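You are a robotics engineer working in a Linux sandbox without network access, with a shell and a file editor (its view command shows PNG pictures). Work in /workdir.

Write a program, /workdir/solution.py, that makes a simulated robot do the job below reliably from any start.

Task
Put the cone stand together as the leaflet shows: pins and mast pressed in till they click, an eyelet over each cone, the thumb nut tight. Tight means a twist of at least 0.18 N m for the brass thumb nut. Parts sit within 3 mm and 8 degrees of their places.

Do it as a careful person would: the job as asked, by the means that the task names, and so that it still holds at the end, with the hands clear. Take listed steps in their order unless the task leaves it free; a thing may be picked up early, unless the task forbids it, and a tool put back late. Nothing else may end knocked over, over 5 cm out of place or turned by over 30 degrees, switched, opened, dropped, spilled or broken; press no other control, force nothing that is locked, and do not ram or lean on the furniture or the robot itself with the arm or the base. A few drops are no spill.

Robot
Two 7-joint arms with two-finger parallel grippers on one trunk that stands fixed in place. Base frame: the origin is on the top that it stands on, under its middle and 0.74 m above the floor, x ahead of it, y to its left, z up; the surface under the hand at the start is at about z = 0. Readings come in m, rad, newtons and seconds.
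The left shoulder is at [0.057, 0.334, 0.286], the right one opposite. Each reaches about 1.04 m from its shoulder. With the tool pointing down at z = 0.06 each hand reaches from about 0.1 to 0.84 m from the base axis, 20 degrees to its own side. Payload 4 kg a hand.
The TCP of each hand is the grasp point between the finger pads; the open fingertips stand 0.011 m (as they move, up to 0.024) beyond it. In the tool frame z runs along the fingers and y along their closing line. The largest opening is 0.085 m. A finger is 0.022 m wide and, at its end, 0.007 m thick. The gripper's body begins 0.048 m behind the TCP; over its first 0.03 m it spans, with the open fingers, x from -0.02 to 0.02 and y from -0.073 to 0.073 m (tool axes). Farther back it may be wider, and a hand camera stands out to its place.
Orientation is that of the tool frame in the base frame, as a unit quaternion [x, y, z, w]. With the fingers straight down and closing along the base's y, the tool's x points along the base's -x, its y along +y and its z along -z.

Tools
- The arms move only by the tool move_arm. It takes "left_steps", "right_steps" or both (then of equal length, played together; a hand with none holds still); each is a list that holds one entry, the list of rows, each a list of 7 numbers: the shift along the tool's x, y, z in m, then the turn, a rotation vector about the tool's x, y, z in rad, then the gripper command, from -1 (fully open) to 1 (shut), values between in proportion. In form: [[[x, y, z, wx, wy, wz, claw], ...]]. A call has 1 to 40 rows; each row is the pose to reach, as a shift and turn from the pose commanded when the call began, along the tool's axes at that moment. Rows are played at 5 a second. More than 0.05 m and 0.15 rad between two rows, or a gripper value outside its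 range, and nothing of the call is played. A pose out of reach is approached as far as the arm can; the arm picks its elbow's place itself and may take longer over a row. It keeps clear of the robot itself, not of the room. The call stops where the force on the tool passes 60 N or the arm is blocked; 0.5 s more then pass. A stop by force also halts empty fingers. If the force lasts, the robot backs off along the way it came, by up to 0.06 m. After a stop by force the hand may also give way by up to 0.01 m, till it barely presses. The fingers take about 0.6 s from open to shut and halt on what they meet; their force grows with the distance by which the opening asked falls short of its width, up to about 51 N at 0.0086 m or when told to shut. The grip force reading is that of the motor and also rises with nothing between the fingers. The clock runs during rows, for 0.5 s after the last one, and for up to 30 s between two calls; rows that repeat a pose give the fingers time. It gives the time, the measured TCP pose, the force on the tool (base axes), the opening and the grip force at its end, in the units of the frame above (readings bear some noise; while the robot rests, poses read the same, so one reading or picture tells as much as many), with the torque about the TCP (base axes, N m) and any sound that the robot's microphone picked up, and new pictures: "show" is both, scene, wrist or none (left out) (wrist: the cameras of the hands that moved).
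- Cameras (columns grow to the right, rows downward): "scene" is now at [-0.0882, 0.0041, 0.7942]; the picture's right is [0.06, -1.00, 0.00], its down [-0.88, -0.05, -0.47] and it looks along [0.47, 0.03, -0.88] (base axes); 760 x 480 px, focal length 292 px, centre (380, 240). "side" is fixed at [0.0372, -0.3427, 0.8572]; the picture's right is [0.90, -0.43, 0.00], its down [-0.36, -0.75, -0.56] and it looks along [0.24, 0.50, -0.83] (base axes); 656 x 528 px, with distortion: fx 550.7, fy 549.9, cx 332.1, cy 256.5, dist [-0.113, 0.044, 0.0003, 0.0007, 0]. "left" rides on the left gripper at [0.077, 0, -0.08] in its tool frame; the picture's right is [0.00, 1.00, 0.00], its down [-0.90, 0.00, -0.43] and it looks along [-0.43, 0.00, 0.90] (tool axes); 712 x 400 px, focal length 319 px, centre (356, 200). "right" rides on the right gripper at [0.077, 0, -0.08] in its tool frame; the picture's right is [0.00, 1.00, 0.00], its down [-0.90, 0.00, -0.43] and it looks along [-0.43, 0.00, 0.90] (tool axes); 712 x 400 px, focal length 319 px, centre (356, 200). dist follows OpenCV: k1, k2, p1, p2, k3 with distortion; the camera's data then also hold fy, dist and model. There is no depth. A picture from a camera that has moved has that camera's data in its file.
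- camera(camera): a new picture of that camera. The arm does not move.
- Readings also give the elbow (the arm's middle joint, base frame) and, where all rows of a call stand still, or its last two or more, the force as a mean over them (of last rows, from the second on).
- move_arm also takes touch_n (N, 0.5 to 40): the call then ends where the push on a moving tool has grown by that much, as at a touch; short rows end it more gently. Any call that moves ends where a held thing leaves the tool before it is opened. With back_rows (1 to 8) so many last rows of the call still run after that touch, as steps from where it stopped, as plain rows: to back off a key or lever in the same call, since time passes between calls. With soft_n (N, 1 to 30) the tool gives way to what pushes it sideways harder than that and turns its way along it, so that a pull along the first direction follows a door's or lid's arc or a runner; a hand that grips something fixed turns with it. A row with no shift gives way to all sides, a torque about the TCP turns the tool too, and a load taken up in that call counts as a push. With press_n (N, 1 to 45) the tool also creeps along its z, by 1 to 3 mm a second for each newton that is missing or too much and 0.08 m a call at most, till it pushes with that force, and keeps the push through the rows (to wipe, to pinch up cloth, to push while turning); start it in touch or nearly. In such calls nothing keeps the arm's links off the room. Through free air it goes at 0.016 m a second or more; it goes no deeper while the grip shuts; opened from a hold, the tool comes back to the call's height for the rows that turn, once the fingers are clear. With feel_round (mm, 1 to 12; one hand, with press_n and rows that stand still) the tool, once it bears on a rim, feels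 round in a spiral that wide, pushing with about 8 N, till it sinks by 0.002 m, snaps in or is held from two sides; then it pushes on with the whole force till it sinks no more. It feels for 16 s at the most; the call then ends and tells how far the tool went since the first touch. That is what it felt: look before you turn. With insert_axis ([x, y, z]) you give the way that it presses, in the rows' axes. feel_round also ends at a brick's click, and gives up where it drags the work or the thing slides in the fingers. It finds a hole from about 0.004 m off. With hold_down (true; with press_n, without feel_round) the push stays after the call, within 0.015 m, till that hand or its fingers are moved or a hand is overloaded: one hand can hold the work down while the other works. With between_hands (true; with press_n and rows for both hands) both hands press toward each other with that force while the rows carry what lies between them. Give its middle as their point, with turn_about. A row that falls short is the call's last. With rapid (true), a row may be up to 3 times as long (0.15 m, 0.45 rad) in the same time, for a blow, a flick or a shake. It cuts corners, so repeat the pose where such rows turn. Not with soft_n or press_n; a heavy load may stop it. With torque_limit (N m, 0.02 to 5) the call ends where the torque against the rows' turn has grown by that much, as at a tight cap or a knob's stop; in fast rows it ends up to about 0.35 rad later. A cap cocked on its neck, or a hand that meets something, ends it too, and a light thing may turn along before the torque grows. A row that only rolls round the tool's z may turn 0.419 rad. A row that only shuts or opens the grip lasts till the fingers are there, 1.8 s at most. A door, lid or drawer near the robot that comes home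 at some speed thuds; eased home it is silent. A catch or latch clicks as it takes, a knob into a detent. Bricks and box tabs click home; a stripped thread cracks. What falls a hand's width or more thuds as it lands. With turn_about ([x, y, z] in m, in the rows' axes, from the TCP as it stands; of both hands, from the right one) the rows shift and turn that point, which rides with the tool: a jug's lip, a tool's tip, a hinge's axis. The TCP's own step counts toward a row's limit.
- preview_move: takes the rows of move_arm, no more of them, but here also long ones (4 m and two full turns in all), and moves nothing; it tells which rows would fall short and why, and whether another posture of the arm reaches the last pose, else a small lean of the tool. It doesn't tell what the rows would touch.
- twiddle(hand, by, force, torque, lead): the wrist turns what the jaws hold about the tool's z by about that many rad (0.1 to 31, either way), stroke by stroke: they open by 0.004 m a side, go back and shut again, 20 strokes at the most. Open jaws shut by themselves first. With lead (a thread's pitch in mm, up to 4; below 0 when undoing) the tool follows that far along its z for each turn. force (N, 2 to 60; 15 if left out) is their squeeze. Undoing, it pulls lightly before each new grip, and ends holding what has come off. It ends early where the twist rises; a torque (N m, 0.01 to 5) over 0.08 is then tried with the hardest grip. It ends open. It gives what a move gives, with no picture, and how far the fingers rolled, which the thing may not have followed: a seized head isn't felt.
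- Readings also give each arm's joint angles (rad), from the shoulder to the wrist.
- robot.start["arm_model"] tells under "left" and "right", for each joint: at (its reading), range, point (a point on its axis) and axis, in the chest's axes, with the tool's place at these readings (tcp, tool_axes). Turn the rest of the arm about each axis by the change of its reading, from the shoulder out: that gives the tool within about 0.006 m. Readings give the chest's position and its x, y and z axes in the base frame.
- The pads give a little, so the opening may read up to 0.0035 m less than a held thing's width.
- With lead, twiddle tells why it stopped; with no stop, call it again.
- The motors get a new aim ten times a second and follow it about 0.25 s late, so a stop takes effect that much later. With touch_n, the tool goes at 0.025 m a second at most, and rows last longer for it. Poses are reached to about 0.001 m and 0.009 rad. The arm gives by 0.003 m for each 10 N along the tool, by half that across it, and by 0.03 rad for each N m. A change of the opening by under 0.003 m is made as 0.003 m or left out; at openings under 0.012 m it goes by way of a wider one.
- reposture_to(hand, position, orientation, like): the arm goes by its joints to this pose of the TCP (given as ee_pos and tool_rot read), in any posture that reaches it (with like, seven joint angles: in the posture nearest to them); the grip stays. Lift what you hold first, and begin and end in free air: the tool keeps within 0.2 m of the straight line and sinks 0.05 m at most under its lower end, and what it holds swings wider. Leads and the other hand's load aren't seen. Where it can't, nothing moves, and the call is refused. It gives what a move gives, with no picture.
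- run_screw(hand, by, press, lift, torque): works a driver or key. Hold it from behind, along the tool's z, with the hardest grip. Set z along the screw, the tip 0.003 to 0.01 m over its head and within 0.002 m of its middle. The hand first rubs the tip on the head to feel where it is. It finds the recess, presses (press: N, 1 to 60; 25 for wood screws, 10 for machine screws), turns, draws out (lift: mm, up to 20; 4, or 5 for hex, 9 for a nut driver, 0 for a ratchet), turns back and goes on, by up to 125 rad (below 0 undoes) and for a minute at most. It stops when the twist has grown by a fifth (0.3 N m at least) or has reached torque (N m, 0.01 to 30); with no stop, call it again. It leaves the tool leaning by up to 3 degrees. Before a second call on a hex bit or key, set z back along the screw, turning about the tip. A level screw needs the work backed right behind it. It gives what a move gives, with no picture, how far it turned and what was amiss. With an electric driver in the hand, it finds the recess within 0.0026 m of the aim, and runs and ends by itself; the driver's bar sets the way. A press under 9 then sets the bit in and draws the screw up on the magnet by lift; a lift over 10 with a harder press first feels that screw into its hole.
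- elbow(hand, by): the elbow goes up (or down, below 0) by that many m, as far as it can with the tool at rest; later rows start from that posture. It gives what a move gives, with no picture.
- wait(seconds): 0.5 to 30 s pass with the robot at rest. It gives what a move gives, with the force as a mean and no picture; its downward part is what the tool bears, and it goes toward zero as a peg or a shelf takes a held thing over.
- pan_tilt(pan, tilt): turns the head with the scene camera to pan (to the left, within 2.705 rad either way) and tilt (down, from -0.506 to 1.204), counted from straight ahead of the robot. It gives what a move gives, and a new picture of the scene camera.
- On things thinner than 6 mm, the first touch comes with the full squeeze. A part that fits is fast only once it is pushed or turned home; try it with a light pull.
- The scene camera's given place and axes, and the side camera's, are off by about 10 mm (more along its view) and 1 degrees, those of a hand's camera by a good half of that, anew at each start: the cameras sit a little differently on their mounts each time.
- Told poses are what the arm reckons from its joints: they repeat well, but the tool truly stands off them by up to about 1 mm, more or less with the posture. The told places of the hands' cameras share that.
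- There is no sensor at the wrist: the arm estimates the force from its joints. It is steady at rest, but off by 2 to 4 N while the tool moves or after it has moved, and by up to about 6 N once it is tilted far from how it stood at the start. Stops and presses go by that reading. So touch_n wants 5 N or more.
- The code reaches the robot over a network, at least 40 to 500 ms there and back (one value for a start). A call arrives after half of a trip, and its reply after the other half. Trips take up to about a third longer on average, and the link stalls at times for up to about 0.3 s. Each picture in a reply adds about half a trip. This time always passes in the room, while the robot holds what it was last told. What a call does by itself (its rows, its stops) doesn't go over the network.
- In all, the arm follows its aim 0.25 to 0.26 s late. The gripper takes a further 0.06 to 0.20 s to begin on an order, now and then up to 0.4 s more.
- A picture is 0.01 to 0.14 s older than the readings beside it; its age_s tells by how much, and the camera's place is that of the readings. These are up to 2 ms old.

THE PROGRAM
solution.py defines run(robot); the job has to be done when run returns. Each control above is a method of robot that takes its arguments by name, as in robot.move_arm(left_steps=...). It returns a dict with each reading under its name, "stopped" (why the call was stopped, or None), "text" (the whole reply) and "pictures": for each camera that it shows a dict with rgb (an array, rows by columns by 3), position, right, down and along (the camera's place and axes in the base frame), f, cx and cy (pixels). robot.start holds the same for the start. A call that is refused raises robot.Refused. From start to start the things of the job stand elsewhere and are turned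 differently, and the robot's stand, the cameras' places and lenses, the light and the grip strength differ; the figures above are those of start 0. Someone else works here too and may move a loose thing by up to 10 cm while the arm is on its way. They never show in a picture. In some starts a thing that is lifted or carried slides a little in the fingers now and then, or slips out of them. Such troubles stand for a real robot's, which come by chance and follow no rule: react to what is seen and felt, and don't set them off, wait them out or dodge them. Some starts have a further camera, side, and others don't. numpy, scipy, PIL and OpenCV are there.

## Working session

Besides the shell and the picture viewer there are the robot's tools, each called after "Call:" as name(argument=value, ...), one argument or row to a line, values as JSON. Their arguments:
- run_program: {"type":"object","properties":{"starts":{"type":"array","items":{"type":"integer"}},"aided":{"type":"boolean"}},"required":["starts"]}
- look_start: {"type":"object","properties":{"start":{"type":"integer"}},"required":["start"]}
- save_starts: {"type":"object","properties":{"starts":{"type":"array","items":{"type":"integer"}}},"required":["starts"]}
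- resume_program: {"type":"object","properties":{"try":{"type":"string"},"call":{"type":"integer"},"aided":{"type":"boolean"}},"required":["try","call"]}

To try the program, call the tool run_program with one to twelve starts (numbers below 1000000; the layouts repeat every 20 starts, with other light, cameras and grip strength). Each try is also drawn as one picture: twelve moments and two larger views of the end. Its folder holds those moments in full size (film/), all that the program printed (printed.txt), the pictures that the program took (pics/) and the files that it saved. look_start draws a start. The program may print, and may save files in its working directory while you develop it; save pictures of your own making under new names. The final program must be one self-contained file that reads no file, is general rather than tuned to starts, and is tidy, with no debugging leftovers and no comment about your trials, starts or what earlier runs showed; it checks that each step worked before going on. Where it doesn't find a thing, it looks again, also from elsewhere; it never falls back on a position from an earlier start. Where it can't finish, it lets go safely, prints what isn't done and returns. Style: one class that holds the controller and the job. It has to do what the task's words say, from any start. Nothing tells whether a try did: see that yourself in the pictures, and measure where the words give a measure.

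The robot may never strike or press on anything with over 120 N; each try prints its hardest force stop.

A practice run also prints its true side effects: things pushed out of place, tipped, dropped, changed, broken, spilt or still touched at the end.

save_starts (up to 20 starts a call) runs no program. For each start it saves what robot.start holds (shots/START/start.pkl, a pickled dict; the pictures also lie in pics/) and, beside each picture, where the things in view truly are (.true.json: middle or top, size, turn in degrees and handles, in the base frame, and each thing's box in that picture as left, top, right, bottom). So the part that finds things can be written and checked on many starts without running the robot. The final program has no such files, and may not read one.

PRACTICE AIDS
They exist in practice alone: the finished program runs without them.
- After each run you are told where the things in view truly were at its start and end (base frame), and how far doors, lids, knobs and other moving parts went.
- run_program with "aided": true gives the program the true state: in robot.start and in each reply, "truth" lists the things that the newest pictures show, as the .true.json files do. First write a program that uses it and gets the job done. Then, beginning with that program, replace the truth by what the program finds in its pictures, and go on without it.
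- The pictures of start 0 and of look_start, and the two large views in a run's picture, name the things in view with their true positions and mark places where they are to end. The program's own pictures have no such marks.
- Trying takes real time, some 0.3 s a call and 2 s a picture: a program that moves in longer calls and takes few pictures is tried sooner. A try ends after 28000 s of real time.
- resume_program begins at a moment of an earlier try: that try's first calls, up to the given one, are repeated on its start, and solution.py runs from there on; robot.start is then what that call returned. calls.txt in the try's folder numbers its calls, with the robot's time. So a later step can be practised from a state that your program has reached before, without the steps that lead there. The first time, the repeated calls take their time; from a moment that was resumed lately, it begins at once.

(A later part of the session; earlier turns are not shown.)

```bash
cd /workdir && ls && wc -l dev/*.py dev_v2/*.py && cat mk.sh && cat dev/a_geom.py dev/b_parts.py
```

```text
__pycache__
a1.py
a2.py
a3.py
a4.py
b1.py
b2.py
b3.py
b4.py
b5.py
c1.py
dev
dev_v1
dev_v2
ds.py
ev.py
fake.py
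lay.py
lg.sh
lst.py
m1.py
m2.py
m3.py
m4.py
mk.sh
pics
runs
shots
solution.py
start0
t1.py
t10.py
t11.py
t2.py
t3.py
t4.py
t5.py
t6.py
t7.py
t8.py
t9.py
t_arm.py
truth.py
v
   188 dev/a_geom.py
   113 dev/b_edge.py
   103 dev/b_parts.py
   169 dev/c_arm.py
   208 dev/d_sight.py
   246 dev/e_motion.py
    75 dev/f_look.py
   178 dev/f_see.py
   229 dev/g_job.py
    71 dev/meas.py
    60 dev/stub.py
    59 dev/tail_dev.py
    13 dev/u.py
    48 dev/x0.py
   113 dev/x_assembly.py
    62 dev/x_drop.py
   172 dev_v2/a_geom.py
   113 dev_v2/b_edge.py
    73 dev_v2/b_parts.py
   142 dev_v2/c_arm.py
   188 dev_v2/d_sight.py
   229 dev_v2/e_motion.py
    75 dev_v2/f_look.py
   159 dev_v2/f_see.py
   229 dev_v2/g_job.py
    71 dev_v2/meas.py
    60 dev_v2/stub.py
    59 dev_v2/tail_dev.py
    13 dev_v2/u.py
    48 dev_v2/x0.py
   113 dev_v2/x_assembly.py
  3679 total
#!/bin/bash
# usage: mk.sh stub|dev|final
cd /workdir/dev
case $1 in
stub) cat a_geom.py b_parts.py c_arm.py e_motion.py f_look.py g_job.py stub.py tail_dev.py > ../solution.py;;
dev) cat a_geom.py b_parts.py c_arm.py d_sight.py e_motion.py f_see.py f_look.py g_job.py tail_dev.py > ../solution.py;;
final) cat head.py a_geom.py b_parts.py c_arm.py d_sight.py e_motion.py f_see.py f_look.py g_job.py tail.py > ../solution.py;;
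esac
python3 -m py_compile ../solution.py && wc -l ../solution.py
from types import SimpleNamespace as Rec

import cv2
import numpy as np
from scipy.optimize import least_squares
from scipy.spatial.transform import Rotation

MM = 0.001
UP = np.array([0.0, 0.0, 1.0])


def changed(record, **fields):
    return Rec(**{**vars(record), **fields})


# ---------------------------------------------------------------- poses (4 x 4 matrices)

def frame(place=(0, 0, 0), turn=(0, 0, 0)):
    """Pose from a position and a rotation vector."""
    pose = np.eye(4)
    pose[:3, :3] = cv2.Rodrigues(np.array(turn, float))[0]
    pose[:3, 3] = place
    return pose


def upright(place, yaw=0.0):
    return frame(place, (0, 0, yaw))


def inverse(pose):
    out = np.eye(4)
    out[:3, :3] = pose[:3, :3].T
    out[:3, 3] = -pose[:3, 3] @ pose[:3, :3]
    return out


def carry(pose, points):
    return np.asarray(points) @ pose[:3, :3].T + pose[:3, 3]


def shifted(pose, by):
    """The pose moved along the base's axes."""
    out = pose.copy()
    out[:3, 3] += by
    return out


def turn_of(matrix):
    return Rotation.from_matrix(matrix[:3, :3]).as_rotvec()


def heading(pose):
    return np.arctan2(pose[1, 0] - pose[0, 1], pose[0, 0] + pose[1, 1])


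def lean(pose):
    return np.arccos(np.clip(pose[2, 2], -1, 1))


def levelled(pose):
    """The pose turned about its z till its y is level."""
    return pose @ upright((0, 0, 0), np.arctan2(-pose[2, 1], -pose[2, 0]))


def distance(first, second, level=False):
    """How far apart two poses are; a turn counts as at a lever of 0.08 m."""
    change = (second[:3, 3] - first[:3, 3])[:2 if level else 3]
    return np.hypot(norm(change), 0.08 * norm(turn_of(inverse(first) @ second)))


def wrap(angle, period=2 * np.pi):
    return (angle + period / 2) % period - period / 2


def unit(vector):
    return vector / np.maximum(np.linalg.norm(vector, axis=-1, keepdims=True), 1e-12)


def norm(vector):
    return np.linalg.norm(vector, axis=-1)


# ---------------------------------------------------------------- shapes (drawn in mm)

def ring(radius, x=0.0, sides=32):
    angle = np.arange(sides) * 2 * np.pi / sides
    return np.c_[x + radius * np.cos(angle), radius * np.sin(angle)]


def oblong(length, width, x=0.0, y=0.0, corner=0.0):
    signs = np.array([(1, 1), (-1, 1), (-1, -1), (1, -1)])
    points = signs * [length / 2 - corner, width / 2 - corner] + [x, y]
    if not corner:
        return points
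    angle = (np.arange(4)[:, None] + np.linspace(0, 1, 7)) * np.pi / 2
    return (points[:, None] + corner * np.stack([np.cos(angle), np.sin(angle)], -1)).reshape(-1, 2)


def piece(foot, z0, z1, top=None, trust=(0, 0, 0), step=2.5):
    """A convex solid between two outlines. trust weighs its lower, side and upper edges.

    An edge sample is: point, direction, the normals of its two faces, weight, is a crease.
    """
    low = np.c_[foot, np.full(len(foot), z0)] * MM
    high = np.c_[foot if top is None else top, np.full(len(foot), z1)] * MM
    walls = unit(np.cross(np.roll(low, -1, 0) - low, high - low))
    normals = np.vstack([walls, UP, -UP])
    planes = np.c_[normals, (normals * np.vstack([low, high[0], low[0]])).sum(1)]
    samples = []
    for i, wall in enumerate(walls):
        j = (i + 1) % len(walls)
        for a, b, other, weight, crease in ((low[i], low[j], -UP, trust[0], True),
                                            (low[i], high[i], walls[i - 1], trust[1], len(walls) == 4),
                                            (high[i], high[j], UP, trust[2], True)):
            count = max(1, round(norm(b - a) / (step * MM))) if weight else 0
            for t in (np.arange(count) + 0.5) / max(count, 1):
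                samples.append(np.r_[a + t * (b - a), unit(b - a), wall, other, weight, crease])
    return Rec(planes=planes, corners=np.vstack([low, high]), edges=np.reshape(samples, (-1, 14)))


def mouth(outline, z):
    """The rim of a hole, which opens downward if it is at the foot: edges without a solid."""
    edges = piece(outline, z - 1, z, trust=(0, 0, 1), step=1.5).edges
    edges[:, 6:9] = edges[:, 9:12] = UP if z else -UP
    return Rec(planes=None, corners=None, edges=edges)


def border(length, width, x=0.0):
    """Points round an oblong, more of them on its longer sides."""
    corners = oblong(length, width, x)
    return np.vstack([np.linspace(a, b, max(1, round(16 * norm(b - a) / (2 * length + 2 * width))), endpoint=False)
                      for a, b in zip(corners, np.roll(corners, -1, 0))])


def mark(colour, outline, *heights, shown=True):
    """Points at which a picture shows that colour or, round about a thing, does not."""
    return Rec(colour=colour, shown=shown, points=np.vstack([np.c_[outline, np.full(len(outline), z)] for z in heights]) * MM)


def abreast(*offsets):
    return np.array([(0, side * offset) for offset in offsets for side in ((1, -1) if offset else (1,))])


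def shape(*pieces, marks=(), lying=()):
    """A body. Its marks hold while it stands; `lying` are those for when it lies with its y level."""
    solids = [p for p in pieces if p.planes is not None]
    corners = np.vstack([p.corners for p in solids])
    middle = (corners.min(0) + corners.max(0)) / 2
    edges = np.vstack([p.edges for p in pieces])
    return Rec(edges=edges, main_edges=edges, solids=solids, corners=corners,
               middle=middle, radius=norm(corners - middle).max(), marks=list(marks), lying=list(lying))


def moved(body, pose):
    turn, edges = pose[:3, :3].T, body.edges
    edges = np.c_[carry(pose, edges[:, :3]), (edges[:, 3:12].reshape(-1, 3) @ turn).reshape(-1, 9), edges[:, 12:]]
    solids = [Rec(planes=np.c_[solid.planes[:, :3] @ turn, solid.planes[:, 3] + solid.planes[:, :3] @ turn @ pose[:3, 3]],
                  corners=carry(pose, solid.corners), edges=edges[:0]) for solid in body.solids]
    return shape(Rec(planes=None, edges=edges), *solids,
                 marks=[Rec(colour=m.colour, shown=m.shown, points=carry(pose, m.points)) for m in body.marks])


def joined(carrier, riders):
    """One body of a carrier and the bodies that ride on it; its main edges stay the carrier's."""
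    bodies = [carrier, *riders]
    return changed(carrier, edges=np.vstack([body.edges for body in bodies]),
                   solids=[solid for body in bodies for solid in body.solids])


def resting(body, degrees):
    """The body's pose on the table, tipped so far about its y, with its middle over the origin."""
    pose = frame(turn=(0, np.radians(degrees), 0))
    return shifted(pose, -np.r_[carry(pose, body.middle)[:2], carry(pose, body.corners)[:, 2].min()])


def hidden(points, eye, body, margin=-0.3 * MM):
    """Which points the body hides from the eye; all in the body's frame."""
    out = np.zeros(len(points), bool)
    for solid in body.solids:
        normals, offsets = solid.planes[:, :3], solid.planes[:, 3] + margin
        gap = offsets - normals @ eye
        slope = (points - eye) @ normals.T
        slope[np.abs(slope) < 1e-12] = 1e-12
        cross = gap / slope
        enter = np.where(slope < 0, cross, 0).max(1)
        leave = np.where(slope > 0, cross, 1).min(1)
        out |= enter < leave
    return out


# ---------------------------------------------------------------- the parts, each with its foot at z = 0

def cone(colour):
    return shape(piece(ring(21.1), 0, 0.4, trust=(0, 0, 1)), piece(ring(20.5), 0.4, 9.6, ring(18)),
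                 piece(ring(18.9), 9.6, 57.8, ring(14.55), trust=(1, 1, 0.5)), piece(ring(14.55), 57.8, 61, ring(10.8)),
                 piece(ring(10.8), 61, 66, ring(9.6), trust=(1, 0, 1)), mouth(ring(4.55), 66), mouth(ring(4.55), 0),
                 marks=[mark(colour, ring(12.5, sides=8), 18, 36), mark("pale", ring(7, sides=6), 65),
                        mark(colour, ring(36, sides=12), 0, shown=False)],
                 lying=[mark(colour, abreast(0, 11), 22, 31, 40, 49), mark("pale", abreast(0, 15), 1),
                        mark(colour, abreast(28), 10, 30, 50, 70, shown=False)])


BASE = shape(piece(oblong(170, 110, corner=20), 0, 10, trust=(0.3, 0, 1), step=4),
             piece(oblong(24, 24), 10, 35, trust=(0.2, 0.2, 0.5)), mouth(oblong(12.4, 12.4), 35),
             *[piece(ring(11, x), 10, 22, trust=(0.2, 0.2, 0.2)) for x in (-55, 55)],
             *[mouth(ring(4.1, x, 20), 22) for x in (-55, 55)],
             marks=[mark("white", border(146, 92), 8), mark("white", border(192, 132), 5, shown=False)])
BLOCK = shape(piece(oblong(160, 60), 0, 32, trust=(0.5, 0.5, 1), step=3),
              marks=[mark("wood", border(148, 48), 6, 29), mark("wood", border(204, 104), 16, shown=False)])
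PIN = shape(piece(ring(4, sides=16), 0, 11, trust=(1, 1, 0), step=1.5), piece(ring(19, sides=48), 11, 14, trust=(1, 0, 0.5)),
            piece(ring(3.95, sides=16), 14, 68, trust=(0, 1, 0)),
            piece(ring(3.95, sides=16), 68, 71, ring(1.7, sides=16), trust=(0, 0.5, 0.5)),
            marks=[mark("dark", ring(13, sides=8), 12), mark("dark", ring(0, sides=1), 25, 38, 51, 64),
                   mark("dark", ring(26, sides=12), 12, shown=False)],
            lying=[mark("dark", abreast(0), 4, 13, 22, 31, 40, 49, 58, 66), mark("dark", abreast(9, 15), 12.5),
                   mark("dark", abreast(12), 30, 42, 54, 66, shown=False)])
MAST = shape(piece(oblong(11.9, 11.9), 0, 170.6, trust=(4, 0.4, 4)),
             piece(oblong(7.2, 7.2), 170.6, 178.8, trust=(0, 1, 2), step=1.5),
             piece(ring(3.1, sides=16), 178.8, 185.2, trust=(0, 1, 0), step=1.5),
             piece(ring(3.1, sides=16), 185.2, 186.2, ring(2, sides=16), trust=(0, 0, 1)),
             marks=[mark("steel", ring(3, sides=4), 171, 179, 186)],
             lying=[mark("steel", abreast(0), *range(5, 170, 16)), mark("steel", abreast(16), *range(5, 170, 32), shown=False),
                    mark("steel", abreast(0, 16), -10, 194, shown=False)])
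BAR = shape(piece(oblong(102, 12), 1, 7.8, trust=(0.5, 0, 1)), piece(oblong(19.8, 19.8), 0, 9, trust=(0.5, 0.5, 1)),
            mouth(oblong(8.4, 8.4), 9), *[piece(ring(8.1, x), 0, 9, trust=(0.2, 0.2, 1)) for x in (-55, 55)],
            *[mouth(ring(2.8, x, 16), 8.3) for x in (-55, 55)],
            marks=[mark("dark", border(80, 3), 5), mark("pale", np.vstack([ring(5, x, 4) for x in (-55, 55)]), 8),
                   mark("dark", border(140, 34), 4, shown=False)])
NUT = shape(piece(ring(6.5), 0, 7.4, trust=(1, 0.5, 0)), piece(ring(12.6), 7.4, 16, trust=(0.3, 0.5, 0)),
            piece(ring(12.6), 16, 17.3, ring(11.65), trust=(0, 0, 1)), *[mouth(ring(3.15, sides=16), z) for z in (0, 17.3)],
            marks=[mark("brass", ring(8, sides=8), 14), mark("brass", ring(20, sides=12), 10, shown=False)],
            lying=[mark("brass", abreast(0, 4), 3, 9, 14), mark("brass", abreast(9), 12),
                   mark("brass", abreast(20), 0, 12, 24, shown=False)])
LEAFLET = shape(piece(oblong(420, 193), 0, 265, oblong(420, 1, y=56.5), trust=(0.5, 1, 1), step=10),
                marks=[mark("paper", np.linspace((-195, -88), (195, -88), 10), 14),
                       mark("paper", [(-198, 0), (198, 0), (-198, -20), (198, -20)], 130),
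                       mark("table", np.linspace((-200, -112), (200, -112), 10), 0),
                       mark("table", [(x, y) for x in (-232, 232) for y in (-90, -60)], 0)])
# In the leaflet's frame: the wall behind it, the leaflet with some room round it, and where other leaflets stand.
WALL = shape(piece(oblong(4000, 200, y=185), 0, 1500),
             *[piece(oblong(length, 200, x), 0, 272, oblong(length, 50, x, 75)) for length, x in ((430, 0), (800, -880))])
SIDE_WALL = shape(piece(oblong(400, 4000, x=200), 0, 1500))
HEAD_POST = shape(piece(ring(46, sides=12), 0, 90), piece(oblong(190, 52, x=-37), 88, 125),
                  piece(oblong(34, 28, x=-3), 125, 600, oblong(34, 28, x=-113)),
                  piece(oblong(34, 28, x=-113), 600, 760, oblong(34, 28, x=-150)), piece(oblong(140, 180, x=-120), 740, 880))


def loose(body, sides, tips, entry, seat, most_tilt, holds, leans, set_downs, along=0, clicks=False):
    """A part to fit, in mm and degrees.

    sides: how many turns about its axis look alike. tips: the fingertips' height on it in the grip for
    fitting, which may be tilted by most_tilt. entry, seat: the height of its foot where it meets its
    counterpart and where it ends. holds: where else it can be pinched (x, z, width), the best first.
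    leans: how it may be tipped after a fall. set_downs: how it may be tipped when it is put on the
    table, the best first. along: its place on the base's long axis.
    """
    width = holds[0][2]
    return Rec(body=body, sides=sides, tips=tips * MM, width=width * MM, opening=(1.3 * width + 18) * MM,
               entry=entry * MM, seat=upright((along * MM, 0, seat * MM)), most_tilt=np.radians(most_tilt),
               holds=np.array(holds) * MM, leans=leans, set_downs=set_downs, clicks=clicks)


def pin_step(along):
    return loose(PIN, ROUND, tips=16, entry=23, seat=12, most_tilt=16, holds=[(0, 36, 8), (0, 48, 8), (0, 60, 8)],
                 leans=(0, 34, 90, 105.5, 120), set_downs=(34, 105.5), along=along, clicks=True)


def cone_step(colour, along):
    return loose(cone(colour), ROUND, tips=20, entry=83, seat=26, most_tilt=32, holds=[(0, 34, 34), (0, 46, 32), (0, 23, 36)],
                 leans=(0, 85, 97, 110, 180), set_downs=(0, 15, 97), along=along)


ROUND = 24
STEPS = {
    "first pin": pin_step(-55),
    "second pin": pin_step(55),
    "red cone": cone_step("red", -55),
    "gold cone": cone_step("gold", 55),
    "mast": loose(MAST, 4, tips=126, entry=35, seat=11, most_tilt=6, holds=[(0, 135, 12), (0, 105, 12), (0, 75, 12)],
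                  leans=(0, 70, 82, 90, 98, 110), set_downs=(0, 90), clicks=True),
    "guide bar": loose(BAR, 2, tips=1.5, entry=197, seat=181.5, most_tilt=32,
                       holds=[(0, 5, 20), (30, 5, 12), (-30, 5, 12), (55, 5, 16), (-55, 5, 16)], leans=(0,), set_downs=(0,)),
    "thumb nut": loose(NUT, ROUND, tips=6, entry=197, seat=190.5, most_tilt=4, holds=[(0, 12, 25)],
                       leans=(0, 53, 90, 180), set_downs=(0, 15, 53, 90, 105, 180)),
}
PARTS = {"base": Rec(body=BASE, sides=2), "block": Rec(body=BLOCK, sides=1), "leaflet": Rec(body=LEAFLET, sides=1), **STEPS}
IN_BLOCK = {"first pin": upright((-55 * MM, 0, 21 * MM)), "second pin": upright((0, 0, 21 * MM)),
            "mast": upright((55 * MM, 0, 8 * MM))}
SOUGHT = ("base", "leaflet", "block", "red cone", "gold cone", "guide bar", "thumb nut")
# The heights in mm at which a fallen part may come to rest on a carrier, or in its holes.
FLOORS = {"base": (10, 22, 35), "block": (32, 21, 8)}
```

```bash
cd /workdir && cat dev/c_arm.py dev/d_sight.py
```

```text
# ---------------------------------------------------------------- the arms and the room that they take

HANDS = ("left", "right")
FULL_OPENING = 0.085
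UPPER_ARM, FOREARM, WRIST = 0.421, 0.314, 0.309
TOOL_DOWN = np.diag([-1.0, 1.0, -1.0, 1.0])
SWIVELS = np.array([0, 0.4, -0.4, 0.8, -0.8, 1.2, -1.2])
LINK_BALLS, INNER_BALLS = 21, 10
# Spots on the pads that may bear on a part (x, back from the tips), the surest first.
PAD_SPOTS = np.array([(0, 10), (0, 7), (4, 6), (-4, 6), (0, 3.5), (4, 3), (-4, 3), (7.5, 3), (-7.5, 3)]) * MM
# Where an idle hand may wait, from its shoulder. The right one has the room's corner beside it.
RESTING_PLACES = {"left": [(x, y) for x in (0.02, 0.12, 0.22, 0.3) for y in (0.02, 0.14, 0.25)],
                  "right": [(x, y) for x in (0.15, 0.22, 0.3) for y in (-0.12, -0.04, 0.04, 0.12)]}


def other_hand(hand):
    return HANDS[hand == "left"]


def clicked(reply):
    heard = [line for line in reply["text"].splitlines() if line.startswith("heard")]
    return any(sound in line for line in heard for sound in ("snap", "click"))


def make_arm(start, hand):
    model, chest, tool = start["arm_model"][hand], np.eye(4), np.eye(4)
    chest[:3, :3], chest[:3, 3] = np.transpose(start["chest axes"]), start["chest position"]
    tool[:3, :3] = Rotation.from_matrix(np.transpose(model["tool_axes"])).as_matrix()
    tool[:3, 3] = model["tcp"]
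    return Rec(at=np.array(model["at"]), limits=np.array(model["range"]), tool=chest @ tool,
               points=carry(chest, [*model["point"], model["tcp"]]),
               axes=unit(np.array(model["axis"]) @ chest[:3, :3].T))


def unfold(arm, joints):
    """For postures (n, 7): the joints' points and axes, and the tool's poses."""
    turn = np.tile(np.eye(3), (len(joints), 1, 1))
    points, axes = [np.tile(arm.points[0], (len(joints), 1))], []
    for i, axis in enumerate(arm.axes):
        axes.append(turn @ axis)
        turn = turn @ Rotation.from_rotvec(axis * (joints[:, i:i + 1] - arm.at[i])).as_matrix()
        points.append(points[-1] + turn @ (arm.points[i + 1] - arm.points[i]))
    tools = np.tile(np.eye(4), (len(joints), 1, 1))
    tools[:, :3, :3], tools[:, :3, 3] = turn @ arm.tool[:3, :3], points[-1]
    return np.stack(points[:7], 1), np.stack(axes, 1), tools


def plain_postures(arm, goals):
    """Rough postures for these tool poses, with the elbow straight above the arm's line."""
    wrist = goals[:, :3, 3] - WRIST * goals[:, :3, 2] - arm.points[1]
    joints = np.zeros((len(goals), 7))
    joints[:, 0] = arm.axes[0, 2] * np.arctan2(wrist[:, 1], wrist[:, 0])
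    joints[:, 3] = bend = np.arccos(np.clip(
        (norm(wrist) ** 2 - UPPER_ARM ** 2 - FOREARM ** 2) / (2 * UPPER_ARM * FOREARM), -0.9, 0.98))
    joints[:, 1] = (np.arctan2(norm(wrist[:, :2]), wrist[:, 2])
                    - np.arctan2(FOREARM * np.sin(bend), UPPER_ARM + FOREARM * np.cos(bend)))
    _, axes, tools = unfold(arm, joints)
    pitching = np.cross(axes[:, 5], tools[:, :3, 2])
    ahead, down, aside = [(goals[:, :3, 2] * axis).sum(1) for axis in (tools[:, :3, 2], pitching, np.cross(axes[:, 4], pitching))]
    way = np.where(np.abs(np.arctan2(aside, down)) < 2.0, 1, -1)
    joints[:, 4], joints[:, 5] = np.arctan2(way * aside, way * down), np.arctan2(way * np.hypot(down, aside), ahead)
    _, axes, tools = unfold(arm, joints)
    now, wanted = tools[:, :3, 0], goals[:, :3, 0]
    joints[:, 6] = np.arctan2((np.cross(now, wanted) * axes[:, 6]).sum(1), (now * wanted).sum(1))
    return joints


def solve(arm, goals, swivel, guess=None):
    """Postures for these tool poses with the third joint at `swivel`, and which of them can be had."""
    joints = plain_postures(arm, goals) if guess is None else np.tile(guess, (len(goals), 1))
    free = [0, 1, 3, 4, 5, 6]
    for _ in range(16):
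        joints[:, 2] += np.clip(swivel - joints[:, 2], -0.15, 0.15)
        points, axes, tools = unfold(arm, joints)
        turn = Rotation.from_matrix(goals[:, :3, :3] @ tools[:, :3, :3].swapaxes(1, 2)).as_rotvec()
        error = np.c_[goals[:, :3, 3] - tools[:, :3, 3], 0.2 * turn]
        slope = np.concatenate([np.cross(axes, tools[:, None, :3, 3] - points), 0.2 * axes], 2)[:, free]
        step = np.linalg.solve(slope @ slope.swapaxes(1, 2) + 1e-4 * np.eye(6), slope @ error[..., None])
        joints[:, free] += np.clip(step[..., 0], -0.4, 0.4)
    joints = wrap(joints)
    spare = np.array([0.05, 0.05, 0.05, 0.025, 0.05, 0.05, 0.15]) if guess is None else 0
    within = (joints > arm.limits[:, 0] + spare) & (joints < arm.limits[:, 1] - spare)
    return joints, within.all(1) & (norm(error) < MM)


def tip_depth(opening):
    """How far the fingertips stand beyond the TCP."""
    return np.sqrt(0.0571 ** 2 - (opening / 2 - 0.005) ** 2) - 0.0323


def balls(low, high, radius):
    """Spheres (x, y, z, radius) that fill a box given in mm."""
    axes = [np.linspace(a + radius, b - radius, 1 + int(np.ceil((b - a - 2 * radius) / (1.3 * radius) - 0.01)))
            for a, b in zip(low, high)]
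    return np.stack(np.meshgrid(*axes, [radius]), -1).reshape(-1, 4) * MM


def hand_balls(opening):
    half, tip = opening / MM / 2, tip_depth(opening) / MM
    finger = np.vstack([[(x * MM, (half + y) * MM, tip * MM, 0) for x in (-11, 11) for y in (0, 7)],
                        balls((-12, half, tip - 16), (12, half + 8, tip), 4), balls((-12, half, tip - 40), (12, half + 13, tip - 10), 6.5),
                        balls((-19, half, tip - 66), (19, half + 35, tip - 34), 16)])
    return np.vstack([finger, finger * [1, -1, 1, 1],
                      balls((-20, -66 - half / 5, -105), (20, 66 + half / 5, -48), 20),
                      balls((-40, -40, -180), (40, 40, -70), 40),
                      balls((35, -48, -152), (80, 48, -114), 19),
                      balls((38, -20, -113), (109, 20, -73), 20),
                      balls((-57, -16, -116), (-37, 16, -74), 10)])


def carried_balls(tools, spheres):
    """Spheres that ride on the tool, at each of its poses: (n, m, 4)."""
    places = spheres[:, :3] @ tools[:, :3, :3].swapaxes(1, 2) + tools[:, None, :3, 3]
    return np.concatenate([places, np.tile(spheres[:, 3:], (len(tools), 1, 1))], 2)


def arm_balls(arm, joints, riders):
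    """Spheres round the links, from the foot out, and those that ride on the tool: (n, m, 4)."""
    points, _, tools = unfold(arm, joints)
    line = [points[:, 0] * [1, 1, 0.2], points[:, 1], points[:, 3], points[:, 5], points[:, 6]]
    links = np.stack([a + t * (b - a) for a, b, count in zip(line, line[1:], (4, 8, 6, 3))
                      for t in np.arange(count) / count], 1)
    radii = np.r_[[0.052] * 4, [0.062] * 2, [0.052] * 5, [0.062] * 3, [0.05] * 6, 0.046]
    return np.concatenate([np.concatenate([links, np.tile(radii[:, None], (len(joints), 1, 1))], 2), carried_balls(tools, riders)], 1)


def low_points(places):
    """Each of these places on the table as a set of one sphere, just over it and without size."""
    return np.c_[places + 8 * MM * UP, np.zeros(len(places))][:, None]


def gap_to_table(spheres):
    """The least gap under each set of spheres (n, m, 4); the bulky ones keep some more."""
    return (spheres[..., 2] - spheres[..., 3] - 6 * MM * (spheres[..., 3] > 8 * MM)).min(1)


def gap_to_body(spheres, body, pose, enough=0.08):
    """The least gap between each set of spheres (n, m, 4) and a body."""
    local, radii = carry(inverse(pose), spheres[..., :3]), spheres[..., 3]
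    gap = np.full(radii.shape, enough)
    near = norm(local - body.middle) - body.radius - radii < enough
    for solid in body.solids:
        outside = (local[near] @ solid.planes[:, :3].T - solid.planes[:, 3]).max(1, initial=-np.inf)
        gap[near] = np.minimum(gap[near], outside - radii[near])
    return gap.min(1)


def gap_between(first, second):
    """The least gap between sets of spheres (n, m, 4) and (n or 1, k, 4)."""
    first, second = np.float32(first), np.float32(second)
    a, b = first[..., :3], second[..., :3]
    squares = (a * a).sum(2)[:, :, None] + (b * b).sum(2)[:, None] - 2 * a @ b.swapaxes(1, 2)
    return (np.sqrt(np.maximum(squares, 0)) - first[:, :, None, 3] - second[:, None, :, 3]).min((1, 2))


def fitting_grip(part, tilt):
    """The tool's pose in the frame of a part that it is to fit, tilted about its closing line."""
    return pinch((0, part.tips + 11 * MM * abs(np.sin(tilt)), part.width), tilt, (0, 0))


def pinch(hold, tilt, spot):
    """The tool's pose in a part's frame, with that spot of the pads (x, back from the tips) on a hold."""
    return frame((hold[0], 0, hold[1]), (0, tilt, 0)) @ TOOL_DOWN @ frame((-spot[0], 0, spot[1] - tip_depth(hold[2])))


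def turns_of(pose, sides):
    return [pose @ upright((0, 0, 0), 2 * np.pi * i / sides) for i in range(sides)]


# ---------------------------------------------------------------- pictures

# Ranges of brightness, redness and yellowness, as logarithms against the green table nearby.
COLOURS = {"table": ((-0.6, 0.25), (-0.05, 0.04), (-0.045, 0.045)), "paper": ((-0.3, 1.2), (0.03, 0.25), (-0.15, 0.1)),
           "white": ((-0.05, 1.2), (0.02, 0.22), (-0.2, 0.04)), "pale": ((-0.15, 1.2), (0.02, 0.35), (-0.2, 0.2)),
           "dark": ((-2.0, -0.12), (-0.06, 0.2), (-0.3, -0.04)), "wood": ((-1.0, 0.5), (0.18, 0.55), (0.08, 0.48)),
           "red": ((-2.0, 0.3), (0.6, 2.0), (-0.35, 0.2)), "gold": ((-1.8, 1.0), (0.12, 0.6), (0.35, 2.5)),
           "steel": ((-0.2, 1.4), (-0.04, 0.2), (-0.3, -0.035)), "glint": ((0.4, 2.0), (0.0, 0.4), (0.03, 2.5))}


def against_table(rgb):
    """Each pixel's brightness, redness and yellowness, less those of the table round it."""
    red, green, blue = cv2.split(np.log(cv2.GaussianBlur(rgb, (0, 0), 0.7) + 8))
    tone = cv2.merge([0.3 * red + 0.5 * green + 0.2 * blue, red - green, green - blue])
    small = cv2.resize(tone, None, fx=0.125, fy=0.125, interpolation=cv2.INTER_AREA)
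    greenness = 0.6 * small[..., 2] - small[..., 1]
    plain = (small[..., 0] > np.percentile(small[..., 0], 75) - 0.9) & (small[..., 2] < np.median(small[..., 2]) + 0.25)
    table = np.median(small[plain & (np.abs(greenness - np.percentile(greenness[plain], 85)) < 0.03)], 0)
    overall = table
    for spread in (10, 5):
        weight = np.clip(1.5 - 0.6 * norm((small - table) / np.float32([0.45, 0.04, 0.045])), 0, 1)
        weight *= np.abs(greenness - 0.6 * overall[2] + overall[1]) < 0.07
        table = ((cv2.GaussianBlur(small * weight[..., None], (0, 0), spread) + 0.02 * table)
                 / (cv2.GaussianBlur(weight, (0, 0), spread)[..., None] + 0.02))
    return tone - cv2.resize(table, tone.shape[1::-1])


def make_view(picture):
    """A picture with its camera. `free` is 1 where nothing of the robot stands before the scene."""
    rgb = np.float32(picture["rgb"])
    told = np.eye(4)
    told[:3, :3] = Rotation.from_matrix(np.column_stack([picture[axis] for axis in ("right", "down", "along")])).as_matrix()
    told[:3, 3] = picture["position"]
    relative, likeness = against_table(rgb), {}
    for colour, ranges in COLOURS.items():
        low, high = np.float32(ranges).T
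        inside = np.minimum(relative - low, high - relative) / np.float32([0.2, 0.05, 0.05])
        likeness[colour] = np.clip(inside + 0.5, 0, 1).prod(2)
    likeness["brass"] = np.maximum(likeness["gold"], likeness["glint"])
    tone = cv2.GaussianBlur(rgb, (0, 0), 0.6) @ np.float32([[0.3, 1.2, 0], [0.5, -1.2, 0.7], [0.2, 0, -0.7]])
    return Rec(tone=tone, likeness=likeness, told=told, pose=told, f=picture["f"], size=np.array(rgb.shape[1::-1]),
               centre=np.array([picture["cx"], picture["cy"]]) - 0.5, free=np.ones(rgb.shape[:2], np.float32))


def project(view, points):
    local = (np.asarray(points) - view.pose[:3, 3]) @ view.pose[:3, :3]
    return view.centre + view.f * local[..., :2] / np.maximum(local[..., 2:], 1e-3)


def sample(image, pixels, outside=0.0):
    spots = np.asarray(pixels, np.float32).clip(-1000, 3000)
    rows = np.resize(spots, (-(-spots.size // 2048), 1024, 2))
    out = cv2.remap(image, rows, None, cv2.INTER_LINEAR, borderMode=cv2.BORDER_CONSTANT, borderValue=outside)
    return out.reshape((-1,) + image.shape[2:])[:spots.size // 2].reshape(spots.shape[:-1] + image.shape[2:])


def screened(view, solids, margin):
    """The view with these convex sets of points, and so many pixels round them, no longer free."""
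    free = view.free.copy()
    for points in solids:
        points = points[(points - view.pose[:3, 3]) @ view.pose[:3, 2] > 0.01]
        if len(points) > 2:
            hull = cv2.convexHull(project(view, points).round().astype(np.int32))
            cv2.fillConvexPoly(free, hull, 0)
            cv2.polylines(free, [hull], True, 0, 2 * margin)
    return changed(view, free=free)


def finger_solids(opening):
    """The corners of the fingers' pads and links, in the tool's frame."""
    outlines = ((12, [(0, 0), (8, 0), (0, -38), (12, -38)]), (17, [(4, -20), (13, -18), (42, -52), (42, -75), (2, -75)]))
    return [np.array([(x * MM, side * (opening / 2 + y * MM), tip_depth(opening) + z * MM) for x in (-wide, wide) for y, z in outline])
            for wide, outline in outlines for side in (1, -1)]


def ball_solids(spheres):
    return list(spheres[:, None, :3] + spheres[:, None, 3:] * unit(np.indices((3, 3, 3)).reshape(3, -1).T - 1.0))


# ---------------------------------------------------------------- finding a body by its colours

def marks_at(body, pose):
    return body.lying if abs(pose[2, 2]) < 0.5 and body.lying else body.marks


def colour_scores(views, body, poses):
    """How well the body's marks agree with the pictures at each of these poses, from 0 to 1."""
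    scores = np.ones((len(views), len(poses)))
    for group in marks_at(body, poses[0]):
        points = group.points @ poses[:, :3, :3].swapaxes(1, 2) + poses[:, None, :3, 3]
        for view, row in zip(views, scores):
            pixels = project(view, points)
            agrees, free = sample(view.likeness[group.colour], pixels), sample(view.free, pixels)
            agrees = free * agrees + 0.4 * (1 - free) if group.shown else 1 - free * agrees - 0.15 * (1 - free)
            row *= agrees.mean(1) ** (1 if group.shown else 2)
    return scores.mean(0)


def best_poses(views, body, rest, yaws, places, count):
    """Of the body in this rest pose, at these yaws and places, the poses that its marks favour, well apart."""
    first = marks_at(body, rest)[0]
    middle, signs = first.points.mean(0), 0
    for view in views:
        size = 2 * int(0.4 * norm(first.points - middle).max() * view.f / max(view.pose[2, 3], 0.1)) + 3
        nearby = cv2.blur(view.likeness[first.colour] * view.free, (size, size))
        signs += sample(nearby, project(view, places + carry(rest, middle) * UP)) > 0.1
    places = places[signs > 0.4 * len(views)]
    if len(places) == 0:
        return []
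    poses = np.repeat([frame(turn=(0, 0, yaw)) @ shifted(rest, carry(rest, middle) * [-1, -1, 0]) for yaw in yaws], len(places), 0)
    poses[:, :3, 3] += np.tile(places, (len(yaws), 1))
    scores = np.concatenate([colour_scores(views, body, some) for some in np.array_split(poses, 1 + len(poses) // 20000)])
    centres, best = poses[:, :3, :3] @ middle + poses[:, :3, 3], []
    while len(best) < count and scores.max() > 0.06:
        i = scores.argmax()
        best.append(poses[i])
        scores[(norm(centres - centres[i]) < 0.6 * body.radius) & (norm(poses[:, :3, 2] - poses[i, :3, 2]) < 0.7)] = 0
    return best


# ---------------------------------------------------------------- measuring a body by its edges

def match_edges(view, body, pose, reach):
    """For each of the body's edge samples that is in sight, the picture's edge within `reach` pixels across it."""
    eye, edges = carry(inverse(pose), view.pose[:3, 3]), body.main_edges if reach > 3 else body.edges
    first, second = [((eye - edges[:, :3]) * edges[:, i:i + 3]).sum(1) > 0 for i in (6, 9)]
    edges = edges[np.where(edges[:, 13] > 0, first | second, first != second)]
    edges = edges[~hidden(edges[:, :3], eye, body)]
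    pixels = project(view, carry(pose, edges[:, :3]))
    seen = (sample(view.free, pixels) > 0.99) & (np.abs(pixels - view.size / 2) < view.size / 2 - reach - 4).all(1)
    share, edges, pixels = seen.mean(), edges[seen], pixels[seen]
    if len(edges) < 6:
        return None
    along = unit(project(view, carry(pose, edges[:, :3] + 0.2 * MM * edges[:, 3:6])) - pixels)
    across = along[:, ::-1] * [1, -1]
    steps = np.arange(-reach - 1.5, reach + 1.6, 0.5)
    line = pixels[:, None] + steps[:, None] * across[:, None]
    profile = sum(sample(view.tone, line + side * along[:, None]) for side in (-1, 0, 1)) / 3
    slope = norm(profile[:, 4:] - profile[:, :-4])
    before, here, after, steps = slope[:, :-2], slope[:, 1:-1], slope[:, 2:], steps[3:-3]
    contrast = here / (12 + np.maximum(profile[:, 5:-1, 0], profile[:, 1:-5, 0]))
    peaks = (here >= before) & (here > after)
    rows, best = np.arange(len(edges)), (peaks * np.sqrt(contrast) * np.exp(-0.5 * (steps / reach) ** 2)).argmax(1)
    a, b, c = before[rows, best], here[rows, best], after[rows, best]
    offset = steps[best] + np.clip(0.25 * (a - c) / np.minimum(a - 2 * b + c, -1e-6), -0.25, 0.25)
    strength = peaks[rows, best] * np.clip((contrast[rows, best] - 0.03) / 0.09, 0, 1)
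    return Rec(points=edges[:, :3], across=across, offset=offset, strength=strength, trust=edges[:, 12], share=share)


def fit_edges(views, body, pose, doubt, mount_doubt, reaches):
    """Shifts and turns the body, and the camera on its mount, till the body's edges lie on the pictures'.

    The doubts tell how far each may be off: along and about the base's axes, and the camera's own.
    Gives the pose, the mount's change, the share of edges in sight and the share of these that match.
    """
    scale, change, start = np.r_[doubt, mount_doubt], np.zeros(12), pose
    result = Rec(pose=pose, mount=np.eye(4), share=0.0, support=0.0)
    for reach in reaches:
        normal, pull, matched, wanted, shares = np.eye(12), -change, 0.0, 1e-9, [0.0]
        for view in views:
            view = changed(view, pose=view.pose @ result.mount)
            match = match_edges(view, body, result.pose, reach)
            if match is not None:
                points = carry(result.pose, match.points)
                local = (points - view.pose[:3, 3]) @ view.pose[:3, :3]
                by_local = view.f / local[:, 2:] * np.c_[match.across, -(match.across * local[:, :2]).sum(1) / local[:, 2]]
                by_point = by_local @ view.pose[:3, :3].T
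                slope = scale * np.c_[by_point, np.cross(points - result.pose[:3, 3], by_point), -by_local, np.cross(by_local, local)]
                weight = match.trust * match.strength / (1 + (match.offset / max(0.5, reach / 3)) ** 2)
                noise = 0.5 + (reach / 3) ** 2
                normal += slope.T @ (slope * weight[:, None]) / noise
                pull = pull + slope.T @ (weight * match.offset) / noise
                matched += (match.trust * match.strength * np.exp(-0.5 * (match.offset / 0.9) ** 2)).sum()
                wanted += match.trust.sum()
                shares.append(match.share)
        change = change + np.linalg.solve(normal, pull)
        step = scale * change
        pose = frame(turn=step[3:6]) @ start
        pose[:3, 3] = start[:3, 3] + step[:3]
        result = Rec(pose=pose, mount=frame(step[6:9], step[9:]), share=max(shares), support=matched / wanted)
    return result


def fit_on_table(view, body, guess, slack):
    """Fits a body that rests on the table, from a guess that is about `slack` off, and scores the fit."""
    reach = np.clip(view.f * slack / norm(guess[:3, 3] - view.pose[:3, 3]), 2.5, 14)
    fit = fit_edges([view], body, guess, [0.01, 0.01, 0, 0, 0, 0.15], view.doubt,
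                    [reach, reach, reach / 2 + 2, 3.5, 3, 2, 1.5, 1.5])
    fit.view = changed(view, pose=view.pose @ fit.mount)
    fit.colour = colour_scores([fit.view], body, fit.pose[None])[0]
    fit.score = fit.support * fit.colour
    return fit


def fit_anyhow(views, body, guess, slack):
    """Fits a body to several pictures: in the guessed rest pose, and tipped or raised if that suits them better."""
    reach = np.clip(views[0].f * slack / norm(guess[:3, 3] - views[0].pose[:3, 3]), 2.5, 12)
    fits = []
    for rise, tip, merit in ((0, 0, 0.04), (0.01, 0.2, 0))[:len(views)]:
        fit = fit_edges(views, body, guess, [0.01, 0.01, rise, tip, tip, 0.3], views[0].doubt,
                        [reach, reach, reach, reach / 2 + 2, reach / 2 + 1, 3.5, 3, 2, 1.5])
        fit.view = views[0]
        fit.colour = colour_scores([changed(view, pose=view.pose @ fit.mount) for view in views], body, fit.pose[None])[0]
        fit.score = (fit.support + merit) * fit.colour ** 0.3
        fits.append(fit)
    return max(fits, key=lambda fit: fit.score)
```

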